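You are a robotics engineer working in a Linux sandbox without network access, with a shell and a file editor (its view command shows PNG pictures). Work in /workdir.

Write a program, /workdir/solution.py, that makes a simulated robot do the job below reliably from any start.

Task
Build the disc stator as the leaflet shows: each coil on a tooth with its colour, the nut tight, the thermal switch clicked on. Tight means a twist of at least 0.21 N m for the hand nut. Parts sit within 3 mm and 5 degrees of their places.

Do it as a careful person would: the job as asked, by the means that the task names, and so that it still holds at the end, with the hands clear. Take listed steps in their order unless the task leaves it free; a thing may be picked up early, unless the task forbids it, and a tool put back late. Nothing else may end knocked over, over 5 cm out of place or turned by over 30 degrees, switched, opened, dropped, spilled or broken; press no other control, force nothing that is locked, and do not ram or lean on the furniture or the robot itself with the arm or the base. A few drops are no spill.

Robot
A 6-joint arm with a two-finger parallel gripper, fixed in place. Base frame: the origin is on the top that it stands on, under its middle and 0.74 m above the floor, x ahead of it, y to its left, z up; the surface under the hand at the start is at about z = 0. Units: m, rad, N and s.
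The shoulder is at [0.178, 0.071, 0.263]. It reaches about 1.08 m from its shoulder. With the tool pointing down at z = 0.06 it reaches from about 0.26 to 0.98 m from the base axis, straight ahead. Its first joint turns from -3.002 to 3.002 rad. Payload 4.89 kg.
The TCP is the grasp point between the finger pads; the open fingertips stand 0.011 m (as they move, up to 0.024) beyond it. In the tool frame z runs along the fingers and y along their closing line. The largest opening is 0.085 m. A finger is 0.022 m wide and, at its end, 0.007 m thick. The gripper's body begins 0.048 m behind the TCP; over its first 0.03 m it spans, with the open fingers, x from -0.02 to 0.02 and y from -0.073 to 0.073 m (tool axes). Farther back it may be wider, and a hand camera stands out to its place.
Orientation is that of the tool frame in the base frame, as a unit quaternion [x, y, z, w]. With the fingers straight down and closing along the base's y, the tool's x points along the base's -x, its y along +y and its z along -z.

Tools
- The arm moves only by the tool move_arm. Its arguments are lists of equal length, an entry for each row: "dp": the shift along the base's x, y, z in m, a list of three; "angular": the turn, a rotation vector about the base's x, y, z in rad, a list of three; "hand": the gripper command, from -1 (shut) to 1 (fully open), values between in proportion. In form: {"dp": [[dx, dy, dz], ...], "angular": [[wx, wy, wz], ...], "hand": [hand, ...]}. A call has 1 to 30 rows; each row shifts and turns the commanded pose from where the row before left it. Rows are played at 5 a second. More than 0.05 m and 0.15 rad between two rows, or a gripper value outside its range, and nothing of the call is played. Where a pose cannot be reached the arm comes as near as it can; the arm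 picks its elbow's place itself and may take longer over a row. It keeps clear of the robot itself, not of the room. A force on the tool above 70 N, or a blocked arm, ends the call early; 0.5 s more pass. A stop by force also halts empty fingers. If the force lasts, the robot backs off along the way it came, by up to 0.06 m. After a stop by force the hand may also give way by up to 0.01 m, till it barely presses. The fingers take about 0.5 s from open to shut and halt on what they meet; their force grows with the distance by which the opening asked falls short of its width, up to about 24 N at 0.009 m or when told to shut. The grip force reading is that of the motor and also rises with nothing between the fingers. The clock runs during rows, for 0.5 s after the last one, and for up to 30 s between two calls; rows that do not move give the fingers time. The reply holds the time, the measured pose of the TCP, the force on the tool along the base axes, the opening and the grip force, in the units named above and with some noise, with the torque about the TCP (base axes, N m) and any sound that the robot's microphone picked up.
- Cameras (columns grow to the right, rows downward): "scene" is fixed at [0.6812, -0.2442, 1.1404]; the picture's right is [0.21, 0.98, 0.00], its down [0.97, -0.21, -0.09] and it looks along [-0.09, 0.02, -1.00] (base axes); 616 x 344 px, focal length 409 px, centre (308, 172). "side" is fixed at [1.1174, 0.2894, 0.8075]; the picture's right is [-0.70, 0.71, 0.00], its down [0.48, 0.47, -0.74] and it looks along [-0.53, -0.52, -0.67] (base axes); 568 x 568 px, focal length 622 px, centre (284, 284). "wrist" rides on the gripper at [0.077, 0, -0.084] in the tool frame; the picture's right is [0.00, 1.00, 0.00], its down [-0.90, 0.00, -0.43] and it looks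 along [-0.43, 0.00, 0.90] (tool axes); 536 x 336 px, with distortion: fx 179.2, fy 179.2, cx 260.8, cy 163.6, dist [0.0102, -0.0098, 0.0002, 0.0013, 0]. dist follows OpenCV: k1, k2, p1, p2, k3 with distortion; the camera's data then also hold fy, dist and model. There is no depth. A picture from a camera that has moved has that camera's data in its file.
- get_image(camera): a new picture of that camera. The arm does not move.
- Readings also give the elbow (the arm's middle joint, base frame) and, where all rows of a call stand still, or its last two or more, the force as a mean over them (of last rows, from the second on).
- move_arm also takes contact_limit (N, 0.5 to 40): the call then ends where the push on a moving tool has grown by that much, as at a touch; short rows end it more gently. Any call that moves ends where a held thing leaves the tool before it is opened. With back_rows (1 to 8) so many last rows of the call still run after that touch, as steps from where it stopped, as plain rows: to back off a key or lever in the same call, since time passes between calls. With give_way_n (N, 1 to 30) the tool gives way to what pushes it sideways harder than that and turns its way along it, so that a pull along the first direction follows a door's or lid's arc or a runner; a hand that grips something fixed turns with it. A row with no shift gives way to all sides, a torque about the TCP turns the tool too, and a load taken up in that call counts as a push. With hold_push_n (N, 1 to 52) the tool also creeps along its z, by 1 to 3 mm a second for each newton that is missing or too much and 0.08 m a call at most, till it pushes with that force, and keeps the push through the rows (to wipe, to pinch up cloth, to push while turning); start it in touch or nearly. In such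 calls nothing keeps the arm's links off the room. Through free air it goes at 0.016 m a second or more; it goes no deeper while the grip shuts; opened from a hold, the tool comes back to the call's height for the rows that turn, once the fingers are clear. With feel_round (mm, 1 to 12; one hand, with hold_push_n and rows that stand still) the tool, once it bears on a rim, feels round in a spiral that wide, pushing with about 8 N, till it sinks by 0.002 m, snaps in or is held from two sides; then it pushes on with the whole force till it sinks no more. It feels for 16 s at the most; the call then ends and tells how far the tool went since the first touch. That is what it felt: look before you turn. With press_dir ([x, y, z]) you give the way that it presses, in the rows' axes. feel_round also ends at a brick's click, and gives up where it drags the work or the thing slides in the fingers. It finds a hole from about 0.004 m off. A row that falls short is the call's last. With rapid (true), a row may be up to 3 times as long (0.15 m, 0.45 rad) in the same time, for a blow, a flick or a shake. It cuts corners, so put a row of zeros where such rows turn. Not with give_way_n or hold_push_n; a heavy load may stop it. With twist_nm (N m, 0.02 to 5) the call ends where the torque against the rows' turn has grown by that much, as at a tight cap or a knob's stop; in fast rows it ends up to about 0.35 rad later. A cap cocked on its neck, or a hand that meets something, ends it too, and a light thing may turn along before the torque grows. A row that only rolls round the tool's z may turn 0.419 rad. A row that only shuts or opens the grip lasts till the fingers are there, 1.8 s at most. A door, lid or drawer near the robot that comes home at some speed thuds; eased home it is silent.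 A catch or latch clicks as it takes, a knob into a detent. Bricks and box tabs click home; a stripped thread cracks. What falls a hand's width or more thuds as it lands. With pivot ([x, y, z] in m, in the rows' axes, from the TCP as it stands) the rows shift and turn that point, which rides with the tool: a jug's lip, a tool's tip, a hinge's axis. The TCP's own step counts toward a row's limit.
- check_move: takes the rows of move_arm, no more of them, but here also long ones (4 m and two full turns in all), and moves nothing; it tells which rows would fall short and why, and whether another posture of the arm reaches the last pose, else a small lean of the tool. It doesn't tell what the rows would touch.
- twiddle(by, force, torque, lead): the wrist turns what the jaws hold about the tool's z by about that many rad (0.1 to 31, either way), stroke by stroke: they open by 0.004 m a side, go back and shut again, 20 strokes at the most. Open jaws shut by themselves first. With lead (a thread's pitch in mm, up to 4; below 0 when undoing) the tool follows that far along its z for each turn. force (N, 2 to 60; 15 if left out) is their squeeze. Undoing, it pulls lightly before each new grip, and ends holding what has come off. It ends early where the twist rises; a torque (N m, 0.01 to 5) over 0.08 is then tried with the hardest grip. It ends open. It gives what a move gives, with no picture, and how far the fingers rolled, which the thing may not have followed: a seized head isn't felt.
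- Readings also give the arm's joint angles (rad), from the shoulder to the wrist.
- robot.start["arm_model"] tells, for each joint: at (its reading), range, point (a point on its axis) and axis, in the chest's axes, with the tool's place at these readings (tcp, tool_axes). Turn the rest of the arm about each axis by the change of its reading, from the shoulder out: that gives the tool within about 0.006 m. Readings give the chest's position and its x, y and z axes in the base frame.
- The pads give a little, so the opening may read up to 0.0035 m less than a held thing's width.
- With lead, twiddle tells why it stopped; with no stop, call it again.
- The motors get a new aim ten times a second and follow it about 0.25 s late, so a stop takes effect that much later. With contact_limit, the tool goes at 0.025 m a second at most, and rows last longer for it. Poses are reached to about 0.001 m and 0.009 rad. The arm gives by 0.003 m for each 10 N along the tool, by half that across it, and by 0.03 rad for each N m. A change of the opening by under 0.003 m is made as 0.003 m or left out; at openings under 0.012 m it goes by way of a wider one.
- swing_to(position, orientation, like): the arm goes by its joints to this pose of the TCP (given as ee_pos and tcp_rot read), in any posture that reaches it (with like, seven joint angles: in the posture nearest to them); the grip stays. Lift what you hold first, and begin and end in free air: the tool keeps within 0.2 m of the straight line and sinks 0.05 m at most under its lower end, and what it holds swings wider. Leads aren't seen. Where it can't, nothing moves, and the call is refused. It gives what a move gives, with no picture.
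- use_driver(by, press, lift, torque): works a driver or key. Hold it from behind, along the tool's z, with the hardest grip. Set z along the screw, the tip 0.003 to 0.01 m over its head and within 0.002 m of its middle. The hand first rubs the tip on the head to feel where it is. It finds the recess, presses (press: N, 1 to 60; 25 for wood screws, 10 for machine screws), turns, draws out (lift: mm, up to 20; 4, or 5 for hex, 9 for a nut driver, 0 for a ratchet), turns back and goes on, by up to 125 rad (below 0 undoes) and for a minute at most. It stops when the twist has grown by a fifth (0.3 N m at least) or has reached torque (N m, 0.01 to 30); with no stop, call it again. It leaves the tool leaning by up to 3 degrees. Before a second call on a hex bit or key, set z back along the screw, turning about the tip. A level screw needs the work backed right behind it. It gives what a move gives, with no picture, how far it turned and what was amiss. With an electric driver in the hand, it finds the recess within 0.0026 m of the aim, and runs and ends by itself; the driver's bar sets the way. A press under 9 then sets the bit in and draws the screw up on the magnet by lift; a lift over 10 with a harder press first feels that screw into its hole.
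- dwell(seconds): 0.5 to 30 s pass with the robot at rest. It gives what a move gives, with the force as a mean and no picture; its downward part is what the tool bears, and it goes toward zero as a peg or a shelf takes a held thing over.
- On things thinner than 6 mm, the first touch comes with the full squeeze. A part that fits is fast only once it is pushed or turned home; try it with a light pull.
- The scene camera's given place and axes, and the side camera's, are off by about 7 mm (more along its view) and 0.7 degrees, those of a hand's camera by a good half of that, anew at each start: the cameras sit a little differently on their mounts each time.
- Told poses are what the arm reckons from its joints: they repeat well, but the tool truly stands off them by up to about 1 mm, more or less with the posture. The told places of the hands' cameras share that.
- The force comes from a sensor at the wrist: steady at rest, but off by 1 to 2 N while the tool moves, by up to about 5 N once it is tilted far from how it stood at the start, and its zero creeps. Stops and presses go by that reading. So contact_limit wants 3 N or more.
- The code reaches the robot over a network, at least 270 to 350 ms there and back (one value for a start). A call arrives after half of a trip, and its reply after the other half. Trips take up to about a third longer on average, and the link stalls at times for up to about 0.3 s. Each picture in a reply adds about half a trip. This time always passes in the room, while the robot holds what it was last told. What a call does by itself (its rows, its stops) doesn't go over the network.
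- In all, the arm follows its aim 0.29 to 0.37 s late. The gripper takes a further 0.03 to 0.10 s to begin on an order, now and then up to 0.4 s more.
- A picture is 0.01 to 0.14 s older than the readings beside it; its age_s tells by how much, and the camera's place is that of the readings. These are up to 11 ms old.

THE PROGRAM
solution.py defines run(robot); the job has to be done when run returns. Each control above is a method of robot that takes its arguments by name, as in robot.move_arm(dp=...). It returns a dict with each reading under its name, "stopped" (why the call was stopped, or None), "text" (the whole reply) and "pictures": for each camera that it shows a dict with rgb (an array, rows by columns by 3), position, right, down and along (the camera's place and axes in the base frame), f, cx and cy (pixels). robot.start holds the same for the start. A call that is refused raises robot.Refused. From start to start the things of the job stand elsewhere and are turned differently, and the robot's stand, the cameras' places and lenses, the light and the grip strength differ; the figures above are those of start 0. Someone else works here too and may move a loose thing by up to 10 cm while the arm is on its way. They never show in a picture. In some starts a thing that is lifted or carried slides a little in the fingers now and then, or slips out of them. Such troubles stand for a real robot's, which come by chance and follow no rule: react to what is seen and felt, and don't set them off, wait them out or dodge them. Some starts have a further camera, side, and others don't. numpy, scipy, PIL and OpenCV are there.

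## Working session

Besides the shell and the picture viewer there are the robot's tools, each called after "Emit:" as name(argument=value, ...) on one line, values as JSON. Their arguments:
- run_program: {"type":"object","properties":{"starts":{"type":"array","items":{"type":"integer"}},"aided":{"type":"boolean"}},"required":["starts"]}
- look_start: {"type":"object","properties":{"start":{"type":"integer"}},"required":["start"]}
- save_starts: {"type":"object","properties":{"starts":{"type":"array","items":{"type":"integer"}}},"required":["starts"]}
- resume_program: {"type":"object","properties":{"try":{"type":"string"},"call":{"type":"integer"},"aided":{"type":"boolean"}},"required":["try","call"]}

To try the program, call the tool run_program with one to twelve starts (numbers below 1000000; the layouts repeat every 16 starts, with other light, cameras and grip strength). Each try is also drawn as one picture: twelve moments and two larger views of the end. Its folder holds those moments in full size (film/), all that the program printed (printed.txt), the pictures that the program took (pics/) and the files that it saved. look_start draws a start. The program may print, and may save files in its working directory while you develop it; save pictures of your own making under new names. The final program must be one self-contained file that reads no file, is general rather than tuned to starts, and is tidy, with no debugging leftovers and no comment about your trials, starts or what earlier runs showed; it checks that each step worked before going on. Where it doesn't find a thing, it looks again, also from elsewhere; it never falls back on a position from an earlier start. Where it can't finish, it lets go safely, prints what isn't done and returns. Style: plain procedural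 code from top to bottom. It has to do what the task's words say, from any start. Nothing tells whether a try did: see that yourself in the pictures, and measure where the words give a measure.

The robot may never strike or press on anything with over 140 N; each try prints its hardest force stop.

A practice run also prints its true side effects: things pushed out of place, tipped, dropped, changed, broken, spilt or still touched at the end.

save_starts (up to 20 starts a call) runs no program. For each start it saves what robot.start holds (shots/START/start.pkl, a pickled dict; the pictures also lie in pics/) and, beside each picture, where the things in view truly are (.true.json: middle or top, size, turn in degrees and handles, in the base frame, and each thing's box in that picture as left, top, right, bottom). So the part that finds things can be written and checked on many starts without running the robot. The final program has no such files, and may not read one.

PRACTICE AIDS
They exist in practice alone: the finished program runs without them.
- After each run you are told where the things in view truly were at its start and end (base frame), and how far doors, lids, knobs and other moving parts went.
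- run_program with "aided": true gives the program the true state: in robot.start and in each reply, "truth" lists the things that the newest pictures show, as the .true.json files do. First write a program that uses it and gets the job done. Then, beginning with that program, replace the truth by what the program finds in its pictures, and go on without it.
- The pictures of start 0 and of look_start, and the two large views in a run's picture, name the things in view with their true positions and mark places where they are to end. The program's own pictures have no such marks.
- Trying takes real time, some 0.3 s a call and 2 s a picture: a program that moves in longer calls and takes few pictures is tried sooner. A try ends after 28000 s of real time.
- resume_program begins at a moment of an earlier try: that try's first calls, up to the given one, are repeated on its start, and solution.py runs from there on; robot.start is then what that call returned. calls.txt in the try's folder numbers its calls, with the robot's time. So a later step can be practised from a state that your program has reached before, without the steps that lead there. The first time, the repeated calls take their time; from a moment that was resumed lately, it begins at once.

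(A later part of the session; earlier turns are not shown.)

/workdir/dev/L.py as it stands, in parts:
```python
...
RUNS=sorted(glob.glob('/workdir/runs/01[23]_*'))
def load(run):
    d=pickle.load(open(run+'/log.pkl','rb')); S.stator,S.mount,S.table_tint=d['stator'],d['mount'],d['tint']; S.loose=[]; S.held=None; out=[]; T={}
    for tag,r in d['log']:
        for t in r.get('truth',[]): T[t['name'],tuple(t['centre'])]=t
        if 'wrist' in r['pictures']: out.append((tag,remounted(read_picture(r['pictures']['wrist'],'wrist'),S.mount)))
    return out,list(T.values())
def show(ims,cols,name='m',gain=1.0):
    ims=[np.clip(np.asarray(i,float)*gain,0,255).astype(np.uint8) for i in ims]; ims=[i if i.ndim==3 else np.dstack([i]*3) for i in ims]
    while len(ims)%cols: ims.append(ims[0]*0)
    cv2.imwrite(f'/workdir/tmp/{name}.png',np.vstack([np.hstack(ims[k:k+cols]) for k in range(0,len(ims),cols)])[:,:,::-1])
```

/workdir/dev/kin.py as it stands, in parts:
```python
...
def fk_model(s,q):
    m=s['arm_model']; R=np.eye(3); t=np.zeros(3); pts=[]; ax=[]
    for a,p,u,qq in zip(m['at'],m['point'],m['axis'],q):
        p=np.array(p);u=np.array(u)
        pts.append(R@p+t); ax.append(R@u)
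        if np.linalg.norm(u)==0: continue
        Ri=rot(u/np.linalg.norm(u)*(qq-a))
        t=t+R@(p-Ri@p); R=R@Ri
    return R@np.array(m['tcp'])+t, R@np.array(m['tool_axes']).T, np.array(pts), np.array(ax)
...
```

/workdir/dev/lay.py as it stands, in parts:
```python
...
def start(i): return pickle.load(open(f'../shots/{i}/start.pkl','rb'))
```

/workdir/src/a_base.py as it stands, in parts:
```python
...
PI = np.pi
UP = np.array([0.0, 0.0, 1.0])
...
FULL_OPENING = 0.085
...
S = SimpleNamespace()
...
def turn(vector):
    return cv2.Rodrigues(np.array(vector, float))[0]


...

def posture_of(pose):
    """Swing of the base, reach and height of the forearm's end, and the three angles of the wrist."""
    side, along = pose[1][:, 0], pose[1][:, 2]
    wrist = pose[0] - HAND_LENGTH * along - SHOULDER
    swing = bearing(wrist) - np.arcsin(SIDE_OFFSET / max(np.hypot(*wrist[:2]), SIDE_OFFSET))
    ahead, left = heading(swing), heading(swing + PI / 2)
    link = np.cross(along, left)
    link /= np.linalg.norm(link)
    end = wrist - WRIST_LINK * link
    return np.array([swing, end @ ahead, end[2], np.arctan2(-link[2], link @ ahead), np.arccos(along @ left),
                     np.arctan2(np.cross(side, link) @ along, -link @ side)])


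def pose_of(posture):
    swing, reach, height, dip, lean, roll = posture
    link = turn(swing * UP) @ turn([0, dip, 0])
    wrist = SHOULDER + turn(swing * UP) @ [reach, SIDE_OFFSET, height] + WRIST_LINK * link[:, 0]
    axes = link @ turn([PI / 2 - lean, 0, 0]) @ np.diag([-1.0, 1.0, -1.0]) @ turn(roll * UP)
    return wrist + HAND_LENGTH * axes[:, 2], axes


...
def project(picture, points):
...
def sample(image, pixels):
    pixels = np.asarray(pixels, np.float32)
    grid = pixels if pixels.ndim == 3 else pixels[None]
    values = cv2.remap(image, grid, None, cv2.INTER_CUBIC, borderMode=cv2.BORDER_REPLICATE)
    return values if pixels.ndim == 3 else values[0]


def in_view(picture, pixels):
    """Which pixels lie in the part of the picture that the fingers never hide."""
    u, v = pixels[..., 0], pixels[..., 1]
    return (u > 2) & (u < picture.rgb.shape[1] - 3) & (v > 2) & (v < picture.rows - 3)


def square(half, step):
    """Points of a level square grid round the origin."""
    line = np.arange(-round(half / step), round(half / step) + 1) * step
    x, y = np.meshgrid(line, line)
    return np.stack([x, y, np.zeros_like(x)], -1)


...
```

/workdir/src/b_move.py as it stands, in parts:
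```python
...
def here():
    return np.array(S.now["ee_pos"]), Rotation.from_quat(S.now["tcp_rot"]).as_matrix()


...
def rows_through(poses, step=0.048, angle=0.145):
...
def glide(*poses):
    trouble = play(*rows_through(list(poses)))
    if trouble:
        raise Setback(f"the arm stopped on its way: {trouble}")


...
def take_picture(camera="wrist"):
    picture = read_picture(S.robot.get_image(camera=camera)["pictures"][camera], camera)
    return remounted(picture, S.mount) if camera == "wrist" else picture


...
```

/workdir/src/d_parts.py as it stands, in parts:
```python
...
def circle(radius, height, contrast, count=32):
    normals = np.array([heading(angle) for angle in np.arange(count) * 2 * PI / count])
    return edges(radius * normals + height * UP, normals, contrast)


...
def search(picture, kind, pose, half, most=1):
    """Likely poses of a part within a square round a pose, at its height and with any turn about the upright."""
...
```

View /workdir/tmp/m.png

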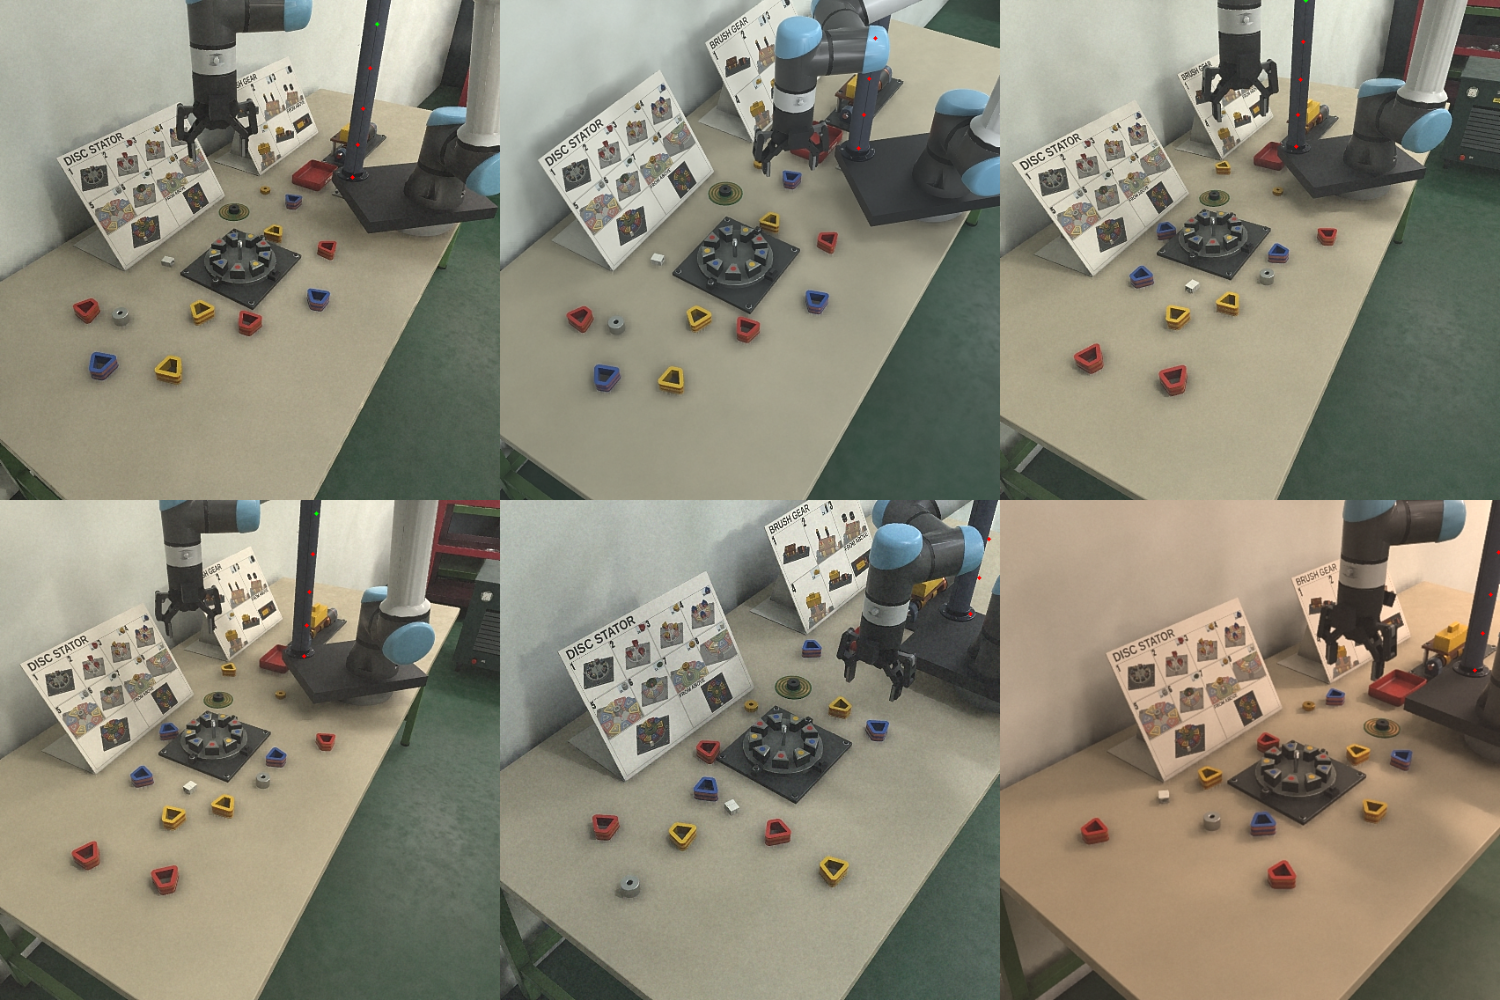

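```bash
cd /workdir/dev; python3 - <<'EOF'
from L import *
ims=[]
for name in ('start23','start29','start21','start4'):
    P,T=load([r for r in RUNS if r.endswith(name)][0])
    for j in (9,10):
        p=P[j][1]; g=square(0.22,0.001)+[0,-0.1,0.10]; px=project(p,g); im=sample(p.rgb,px)*in_view(p,px)[...,None]; im=np.ascontiguousarray(np.clip(im*170/p.rgb.mean(),0,255)[::-1])
        for x in np.arange(-0.2,0.21,0.05):
            for y in np.arange(-0.3,0.11,0.05): cv2.circle(im,(int(round(220+x*1000)),int(round(220-(y+0.1)*1000))),2 if abs(x)+abs(y)>1e-6 else 5,(0,255,0),-1)
        ims.append(im)
show(ims,4)
EOF
```

```text
(no output)
```

View /workdir/tmp/m.png

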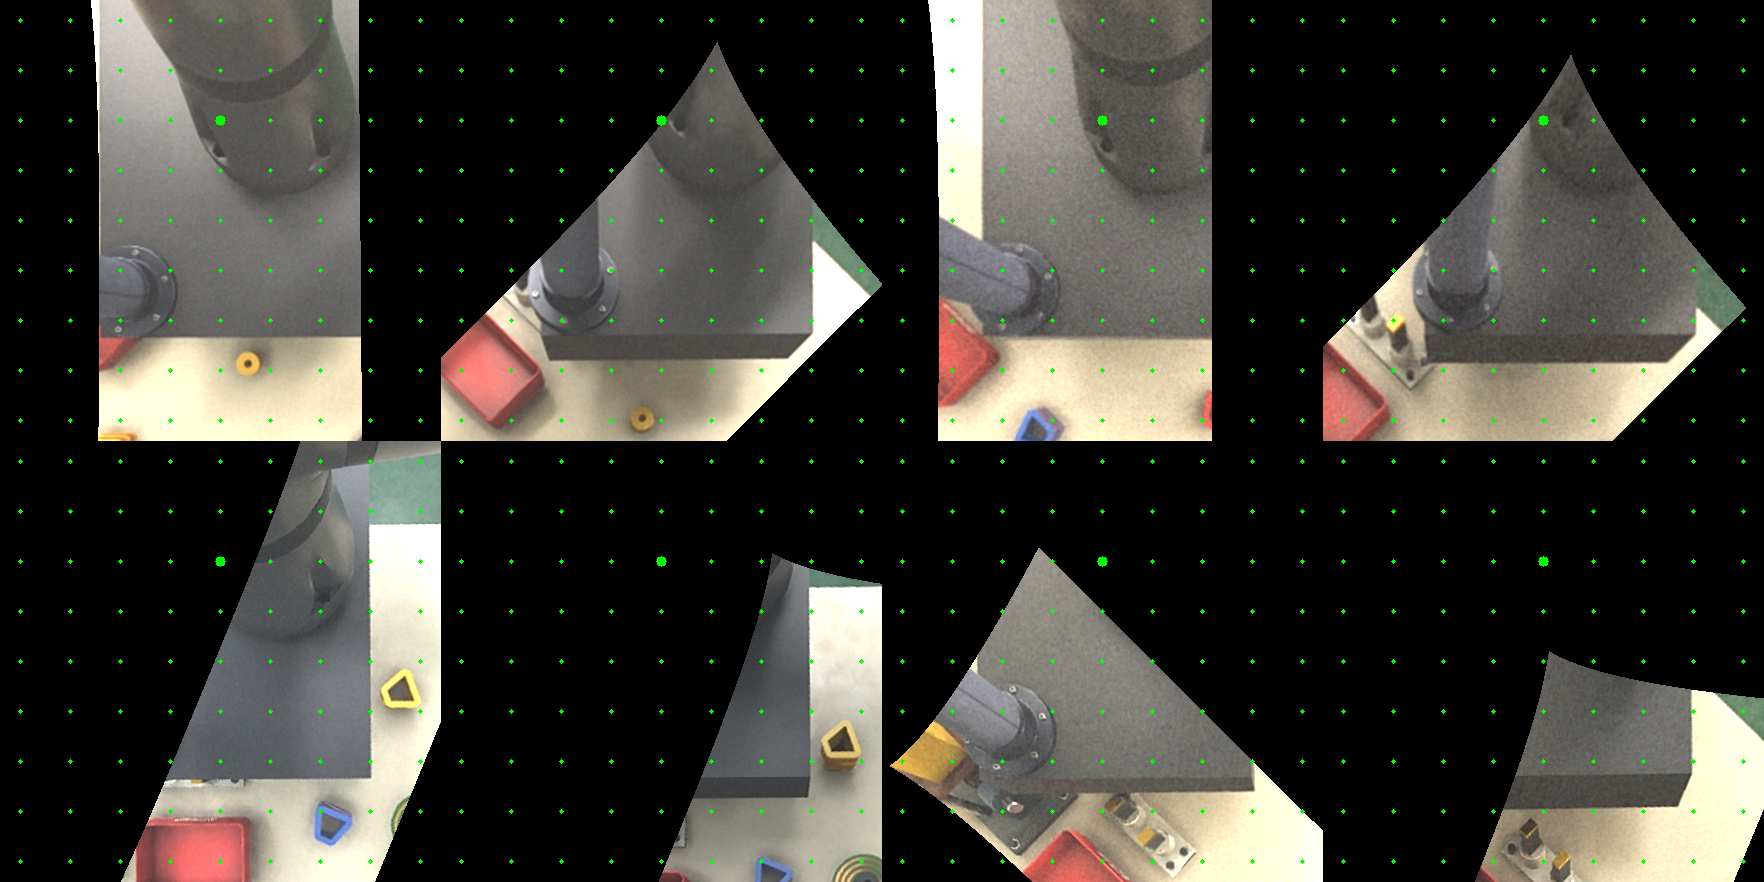

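```bash
cd /workdir/src; python3 - <<'EOF'
import pickle
s=pickle.load(open('../shots/29/start.pkl','rb'))
print([j['range'] for j in s['arm_model']['joints']] if 'joints' in s['arm_model'] else s['arm_model'])
s=open('a_base.py').read()
s=s.replace('''def posture_of(pose):
    """Swing of the base, reach and height of the forearm's end, and the three angles of the wrist."""
''','''def posture_of(pose, wrist_side):
    """Swing of the base, reach and height of the forearm's end, and the three angles of the wrist.

    With wrist_side 1 the wrist stands ahead of the forearm's end, with -1 it is folded back under the forearm.
    """
''')
s=s.replace("link /= np.linalg.norm(link)","link /= wrist_side * np.linalg.norm(link)")
s=s.replace('''    return np.array([swing, end @ ahead, end[2], np.arctan2(-link[2], link @ ahead), np.arccos(along @ left),
''','''    dip = np.arctan2(-wrist_side * link[2], wrist_side * link @ ahead) + (1 - wrist_side) * PI / 2
    return np.array([swing, end @ ahead, end[2], dip, wrist_side * np.arccos(along @ left),
''')
open('a_base.py','w').write(s)
EOF
cat > z_x.py <<'EOF'


import pickle,re
def joints(c):
    st=np.hypot(c[1],c[2]); q3=np.arccos((st**2-0.425**2-0.392**2)/(2*0.425*0.392)); q2=np.arctan2(c[1],c[2])-np.arctan2(0.392*np.sin(q3),0.425+0.392*np.cos(q3))
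    return [c[0],q2,0,q3,q2+q3-c[3],c[4],c[5]]
def run(robot):
    np.set_printoptions(precision=3,suppress=True)
    S.robot, S.now, S.held, S.loose, S.opening = robot, robot.start, None, [], FULL_OPENING
    S.stator=(np.array([0.1307,-0.5343,0]),turn(PI/4*UP)); S.mount=np.zeros(6)
    def jgo(c):
        c0=posture_of(here(),np.sign(S.now['joint angles'][5])); glide(*[pose_of(c0+(np.array(c)-c0)*t) for t in np.linspace(0,1,15)[1:]]); print('at',S.now['joint angles'],np.array(joints(c)))
    jgo([-1.5,0.45,0.2,0,PI/2,0])
    def ask(*poses):
        sh,tu=rows_through(list(poses),2,2); return robot.check_move(dp=np.array(sh).tolist(),angular=np.array(tu).tolist(),hand=[1]*len(sh))['text']
    out=[]
    for v in (-0.06,0.0,0.08):
        for u in (0.18,0.25,0.32,0.4,0.48,0.52,0.54,0.56,0.58,0.6,0.62,0.66):
            sw=np.r_[-1.6,-1.8-0.02*np.arange(18),-2.2-0.05*np.arange(11)]
            t=ask(*[pose_of([a,u,v,0,PI/2-0.5,0]) for a in sw]); m=re.search(r'short: row (\d+)',t)
            out.append((u,v,sw[int(m.group(1))-1] if m else None))
        print(v,[(a,c if c is None else round(float(c),2)) for a,b,c in out[-12:]])
    pickle.dump(out,open('probe.pkl','wb'))
    jgo([-1.2,0.45,0.2,0,PI/2,0])
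    for c in ([-1.2,0.65,0.2,PI,-PI/2,0.3],):
        p,R=pose_of(c)
        try:
            S.now=robot.swing_to(position=p.tolist(),orientation=Rotation.from_matrix(R).as_quat().tolist(),like=[float(x) for x in joints(c)]); print(S.now['text'])
        except robot.Refused as e:
            print('refused',e); jgo([-1.2,0.5,0.15,0,0.45,0]); c=[-1.2,0.65,0.15,PI,-0.45,0]; p,R=pose_of(c)
            S.now=robot.swing_to(position=p.tolist(),orientation=Rotation.from_matrix(R).as_quat().tolist(),like=[float(x) for x in joints(c)]); print(S.now['text'])
    jgo([-1.4,0.62,0.1,PI,-PI/2,0.3]); take_picture('side')
EOF
cat a_base.py b_move.py c_stator.py z_x.py > ../solution.py
```

```text
{'at': [-1.62996, -0.10385, 0.0, 2.0567, 1.95372, 1.57027, -1.62961], 'range': [[-2.96706, 2.96706], [-1.65806, 1.95477], [0.0, 0.0], [0.03491, 2.86234], [-1.15192, 4.76475], [-2.96706, 2.96706], [-3.05433, 3.05433]], 'point': [[0.06, 0.0, 0.0], [0.1978, -0.0081, 0.0], [0.1978, -0.0081, 0.0], [0.0696, 0.0435, 0.4227], [0.0481, -0.3196, 0.2766], [0.1749, -0.3271, 0.2766], [0.169, -0.427, 0.1767]], 'axis': [[0.0, 0.0, 1.0], [0.9983, -0.0591, 0.0], [0.0, 0.0, 0.0], [0.9983, -0.0591, 0.0], [-0.9983, 0.0591, 0.0], [0.0591, 0.9983, -0.0009], [0.0005, -0.001, -1.0]], 'slides': [False, False, False, False, False, False, False], 'tcp': [0.1691, -0.4271, 0.0347], 'tool_axes': [[-1.0, 0.0003, -0.0005], [0.0003, 1.0, -0.001], [0.0005, -0.001, -1.0]]}
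```

Emit:
resume_program(try="runs/013_start29", call=10)

```text
start 29: the program crashed; ended at 49 s after 40 calls; force stops 0; side effects: none; picture: runs/015_start29/film.png
truly, at the start (base frame, m): red coil middle [0.124, -0.308, 0.012], turned 60.0 degrees; yellow coil middle [0.422, -0.719, 0.012], turned -26.0 degrees; blue coil middle [0.389, -0.85, 0.012], turned 157.0 degrees; red coil middle [0.336, -0.553, 0.012], turned 146.0 degrees; yellow coil middle [0.281, -0.648, 0.012], turned 26.0 degrees; blue coil middle [0.297, -0.388, 0.012], turned 155.0 degrees; red coil middle [0.228, -0.89, 0.012], turned -51.0 degrees; yellow coil middle [0.03, -0.422, 0.012], turned -35.0 degrees; blue coil middle [-0.114, -0.332, 0.012], turned 153.0 degrees; centre bush middle [0.263, -0.818, 0.012], turned -115.0 degrees; connection board middle [-0.111, -0.509, 0.009], turned 144.0 degrees; hand nut middle [-0.201, -0.397, 0.008], turned -165.0 degrees; thermal switch middle [0.089, -0.71, 0.008], turned -31.0 degrees
truly, at the end (base frame, m): red coil middle [0.124, -0.308, 0.012], turned 60.0 degrees; yellow coil middle [0.422, -0.719, 0.012], turned -26.0 degrees; blue coil middle [0.389, -0.85, 0.012], turned 157.0 degrees; red coil middle [0.336, -0.553, 0.012], turned 146.0 degrees; yellow coil middle [0.281, -0.648, 0.012], turned 26.0 degrees; blue coil middle [0.297, -0.388, 0.012], turned 155.0 degrees; red coil middle [0.228, -0.89, 0.012], turned -51.0 degrees; yellow coil middle [0.03, -0.422, 0.012], turned -35.0 degrees; blue coil middle [-0.114, -0.332, 0.012], turned 153.0 degrees; centre bush middle [0.263, -0.818, 0.012], turned -115.0 degrees; connection board middle [-0.111, -0.509, 0.009], turned 144.0 degrees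; hand nut middle [-0.201, -0.397, 0.008], turned -165.0 degrees; thermal switch middle [0.089, -0.71, 0.008], turned -31.0 degrees
at [-1.499, 0.279, 0.0, 1.855, 2.14, 1.573, 0.002] [-1.5    0.281  0.     1.85   2.131  1.571  0.   ]
-0.06 [(0.18, -1.86), (0.25, -1.92), (0.32, -2.04), (0.4, -2.1), (0.48, -2.2), (0.52, -2.65), (0.54, -2.65), (0.56, -2.65), (0.58, -2.65), (0.6, -2.65), (0.62, -2.65), (0.66, -2.65)]
0.0 [(0.18, -1.88), (0.25, -1.9), (0.32, -1.92), (0.4, -1.98), (0.48, -2.04), (0.52, -2.08), (0.54, -2.12), (0.56, -2.2), (0.58, -2.2), (0.6, -2.3), (0.62, -2.65), (0.66, -2.65)]
0.08 [(0.18, -1.94), (0.25, -1.88), (0.32, -2.02), (0.4, -1.92), (0.48, -1.96), (0.52, -1.98), (0.54, -2.0), (0.56, -2.02), (0.58, -2.04), (0.6, -2.08), (0.62, -2.12), (0.66, -2.25)]
at [-1.201, 0.281, 0.0, 1.852, 2.133, 1.569, 0.003] [-1.2    0.281  0.     1.85   2.131  1.571  0.   ]
clock: 41.9
ee_pos: [0.3843, -0.4638, 0.2206]
tcp_rot: [0.733, -0.681, -0.002, 0.002]
force: [0.1, 0.0, 0.6]
moment: [0.0, 0.01, -0.01]
opening: 0.0851
finger_force: 0.1
joint angles: [-1.197, 0.283, 0.0, 1.848, 2.129, 1.576, -2.841]
elbow: [0.11, -0.1079, 0.6711]
chest position: [0.0001, -0.0, 0.2632]
chest axes: [[1.0, 0.0, 0.0], [0.0, 1.0, 0.0], [0.0, 0.0, 1.0]]
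Traceback (most recent call last):
  File "solution.py", line 541, in run
    jgo([-1.4,0.62,0.1,PI,-PI/2,0.3]); take_picture('side')
    ~~~^^^^^^^^^^^^^^^^^^^^^^^^^^^^^^
  File "solution.py", line 521, in jgo
    c0=posture_of(here(),np.sign(S.now['joint angles'][5])); glide(*[pose_of(c0+(np.array(c)-c0)*t) for t in np.linspace(0,1,15)[1:]]); print('at',S.now['joint angles'],np.array(joints(c)))
                                                             ~~~~~^^^^^^^^^^^^^^^^^^^^^^^^^^^^^^^^^^^^^^^^^^^^^^^^^^^^^^^^^^^^^^^^^^^^
  File "solution.py", line 311, in glide
    raise Setback(f"the arm stopped on its way: {trouble}")
<run_path>.Setback: the arm stopped on its way: out of reach
```

```bash
cd /workdir; ls; ls src dev runs; wc -l src/*; cat src/a_base.py
```

```text
dev
pics
runs
shots
solution.py
src
start0
tmp
dev:
L.py
ba.py
ba2.py
col.py
geo.py
geo2.py
kin.py
lay.py
mont.py
t1.py
t2.py
t3.py
v.py
x0.npy
x1.npy
xlib.py

runs:
002_start1
003_start0
004_start0
005_start0
007_start0
008_start0
009_start0
010_start0
011_start0
011_start4
012_start4
013_start17
013_start19
013_start21
013_start22
013_start23
013_start26
013_start29
013_start30
014_start29
015_start29

src:
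a_base.py
b_move.py
c_stator.py
d_parts.py
z_gather.py
z_x.py
  188 src/a_base.py
  203 src/b_move.py
  118 src/c_stator.py
  155 src/d_parts.py
   23 src/z_gather.py
   32 src/z_x.py
  719 total
"""Builds the disc stator: nine coils, the centre bush, the connection board, the hand nut, the thermal switch.

A pose is a pair (position, axes) in the base frame. A part's pose is that of its middle, with z up when fitted.
"""
from types import SimpleNamespace

import cv2
import numpy as np
from scipy.optimize import least_squares
from scipy.spatial.transform import Rotation

PI = np.pi
UP = np.array([0.0, 0.0, 1.0])
STILL = [0.0, 0.0, 0.0]

# The arm and its hand.
SHOULDER = np.array([0.06, 0.0, 0.263])
UPPER_ARM, FOREARM, SIDE_OFFSET, WRIST_LINK, HAND_LENGTH = 0.425, 0.392, 0.134, 0.1, 0.242
ROLL_LIMIT = 2.93
FULL_OPENING = 0.085
CAMERA_PLACE, CAMERA_TILT = np.array([0.0768, 0.0, -0.0845]), 0.4455
CLEAR_ROWS = 187

# What stands round the work: the robot's raised plate and its post, and the leaflets behind the stator.
STAND_MIDDLE, STAND_HALF = np.array([0.005, -0.03, 0.05]), np.array([0.145, 0.2, 0.05])
POST = (-0.09, -0.16, 0.065, 1.0)
LEAFLET_GAP, LEAFLET_SLOPE, LEAFLET_TOP, WALL_GAP = 0.205, np.radians(58), 0.265, 0.43
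CLUTTER_TOP = 0.03

# The stator, in its own frame: x points from the stud to the switch holder.
PLATE_HALF, PLATE_TOP, SEAT, TOOTH_TOP, STUD_TOP = 0.105, 0.010, 0.022, 0.049, 0.076
COIL_RING, DOT_RING, DOT_RADIUS = 0.061, 0.0635, 0.0063
TAB_RING, TAB_TOP = 0.100, 0.032
TOOTH_ANGLES = (np.arange(9) + 0.5) * 2 * PI / 9
THREAD_PITCH, LEAST_TWIST, AIMED_TWIST = 0.0015, 0.21, 0.30

# The parts: their sizes, and their tints (log red/green, log blue/green) beside the table's.
COILS = ("red coil", "yellow coil", "blue coil")
BUSH, BOARD, NUT, SWITCH = "centre bush", "connection board", "hand nut", "thermal switch"
SIZES = {**{coil: (0.044, 0.051, 0.024) for coil in COILS}, BUSH: (0.034, 0.034, 0.024),
         BOARD: (0.090, 0.090, 0.018), NUT: (0.032, 0.032, 0.016), SWITCH: (0.0206, 0.0146, 0.026)}
TINTS = {"red coil": (0.65, 0.05), "yellow coil": (0.13, -0.56), "blue coil": (-0.24, 0.49), BUSH: (-0.07, 0.10),
         BOARD: (-0.18, -0.22), NUT: (0.13, -0.48), SWITCH: (-0.04, 0.08)}
CONTRASTS = {"red coil": (2.2, -1.1, -1.1), "yellow coil": (1.0, 1.0, -2.0), "blue coil": (-1.1, -1.1, 2.2),
             BUSH: (-5.0, 0.0, 5.0), BOARD: (2.5, -2.5, 0.0), NUT: (3.0, 1.5, -4.5), SWITCH: (0.0, 0.5, 1.5)}
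ON_TABLE = (0.005, 0.005, 0.0, 0.0, 0.0, 0.2)

S = SimpleNamespace()


class Setback(Exception):
    """A step went wrong and may be tried again."""


class Unfinished(Exception):
    """The job cannot be carried on."""


# ---------------------------------------------------------------- poses

def turn(vector):
    return cv2.Rodrigues(np.array(vector, float))[0]


def turn_between(axes_from, axes_to):
    return Rotation.from_matrix(axes_to @ axes_from.T).as_rotvec()


def heading(angle):
    return np.array([np.cos(angle), np.sin(angle), 0.0])


def bearing(vector):
    return np.arctan2(vector[1], vector[0])


def apart(a, b):
    """The distance between two points as seen from above."""
    return np.hypot(a[0] - b[0], a[1] - b[1])


def compose(a, b):
    return a[0] + a[1] @ b[0], a[1] @ b[1]


def invert(pose):
    return -pose[1].T @ pose[0], pose[1].T


def shifted(pose, shift):
    return pose[0] + shift, pose[1]


def tool_axes(yaw, pitch=0.0):
    """Fingers down with the camera towards yaw; a positive pitch raises the camera's side."""
    return turn(yaw * UP) @ np.diag([1.0, -1.0, -1.0]) @ turn([0, pitch, 0])


# ---------------------------------------------------------------- the arm's posture

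def posture_of(pose, wrist_side):
    """Swing of the base, reach and height of the forearm's end, and the three angles of the wrist.

    With wrist_side 1 the wrist stands ahead of the forearm's end, with -1 it is folded back under the forearm.
    """
    side, along = pose[1][:, 0], pose[1][:, 2]
    wrist = pose[0] - HAND_LENGTH * along - SHOULDER
    swing = bearing(wrist) - np.arcsin(SIDE_OFFSET / max(np.hypot(*wrist[:2]), SIDE_OFFSET))
    ahead, left = heading(swing), heading(swing + PI / 2)
    link = np.cross(along, left)
    link /= wrist_side * np.linalg.norm(link)
    end = wrist - WRIST_LINK * link
    dip = np.arctan2(-wrist_side * link[2], wrist_side * link @ ahead) + (1 - wrist_side) * PI / 2
    return np.array([swing, end @ ahead, end[2], dip, wrist_side * np.arccos(along @ left),
                     np.arctan2(np.cross(side, link) @ along, -link @ side)])


def pose_of(posture):
    swing, reach, height, dip, lean, roll = posture
    link = turn(swing * UP) @ turn([0, dip, 0])
    wrist = SHOULDER + turn(swing * UP) @ [reach, SIDE_OFFSET, height] + WRIST_LINK * link[:, 0]
    axes = link @ turn([PI / 2 - lean, 0, 0]) @ np.diag([-1.0, 1.0, -1.0]) @ turn(roll * UP)
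    return wrist + HAND_LENGTH * axes[:, 2], axes


def reach_to_spare(posture):
    """How far the posture is from the arm's limits; below zero it is out of reach."""
    stretch = np.hypot(posture[1], posture[2])
    return min(stretch - 0.16, 0.805 - stretch, posture[1] - 0.08, 0.2 * (ROLL_LIMIT - abs(posture[5])))


def tip_length(opening):
    """How far the fingertips stand beyond the TCP."""
    return 0.024 - 0.057 + np.sqrt(0.057 ** 2 - (opening / 2 - 0.0063) ** 2)


# ---------------------------------------------------------------- pictures

def project(picture, points):
    x, y, z = ((points - picture.position) @ picture.axes).T
    z = np.maximum(z, 1e-3)
    x, y = np.clip(x / z, -2, 2), np.clip(y / z, -2, 2)
    k1, k2, p1, p2, k3 = picture.dist
    r2 = x * x + y * y
    gain = 1 + r2 * (k1 + r2 * (k2 + r2 * k3))
    u = x * gain + 2 * p1 * x * y + p2 * (r2 + 2 * x * x)
    v = y * gain + 2 * p2 * x * y + p1 * (r2 + 2 * y * y)
    return np.stack([u.T, v.T], -1) * picture.focal + picture.centre


def remounted(picture, mount):
    """The picture with its camera shifted and turned a little on its mount."""
    position, axes = compose((picture.position, picture.axes), (mount[:3], turn(mount[3:])))
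    return SimpleNamespace(**{**vars(picture), "position": position, "axes": axes})


def read_picture(shot, camera):
    axes = Rotation.from_matrix(np.column_stack([shot["right"], shot["down"], shot["along"]])).as_matrix()
    rgb = np.asarray(shot["rgb"], np.float32)
    return SimpleNamespace(rgb=rgb, position=np.array(shot["position"], float), axes=axes,
                           focal=np.array([shot["f"], shot.get("fy", shot["f"])]),
                           centre=np.array([shot["cx"], shot["cy"]]), dist=shot.get("dist", np.zeros(5)),
                           rows=CLEAR_ROWS if camera == "wrist" else len(rgb))


def sample(image, pixels):
    pixels = np.asarray(pixels, np.float32)
    grid = pixels if pixels.ndim == 3 else pixels[None]
    values = cv2.remap(image, grid, None, cv2.INTER_CUBIC, borderMode=cv2.BORDER_REPLICATE)
    return values if pixels.ndim == 3 else values[0]


def in_view(picture, pixels):
    """Which pixels lie in the part of the picture that the fingers never hide."""
    u, v = pixels[..., 0], pixels[..., 1]
    return (u > 2) & (u < picture.rgb.shape[1] - 3) & (v > 2) & (v < picture.rows - 3)


def square(half, step):
    """Points of a level square grid round the origin."""
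    line = np.arange(-round(half / step), round(half / step) + 1) * step
    x, y = np.meshgrid(line, line)
    return np.stack([x, y, np.zeros_like(x)], -1)


def tint(rgb):
    logs = np.log(np.maximum(rgb, 0) + 4)
    return np.stack([logs[..., 0] - logs[..., 1], logs[..., 2] - logs[..., 1]], -1)
```

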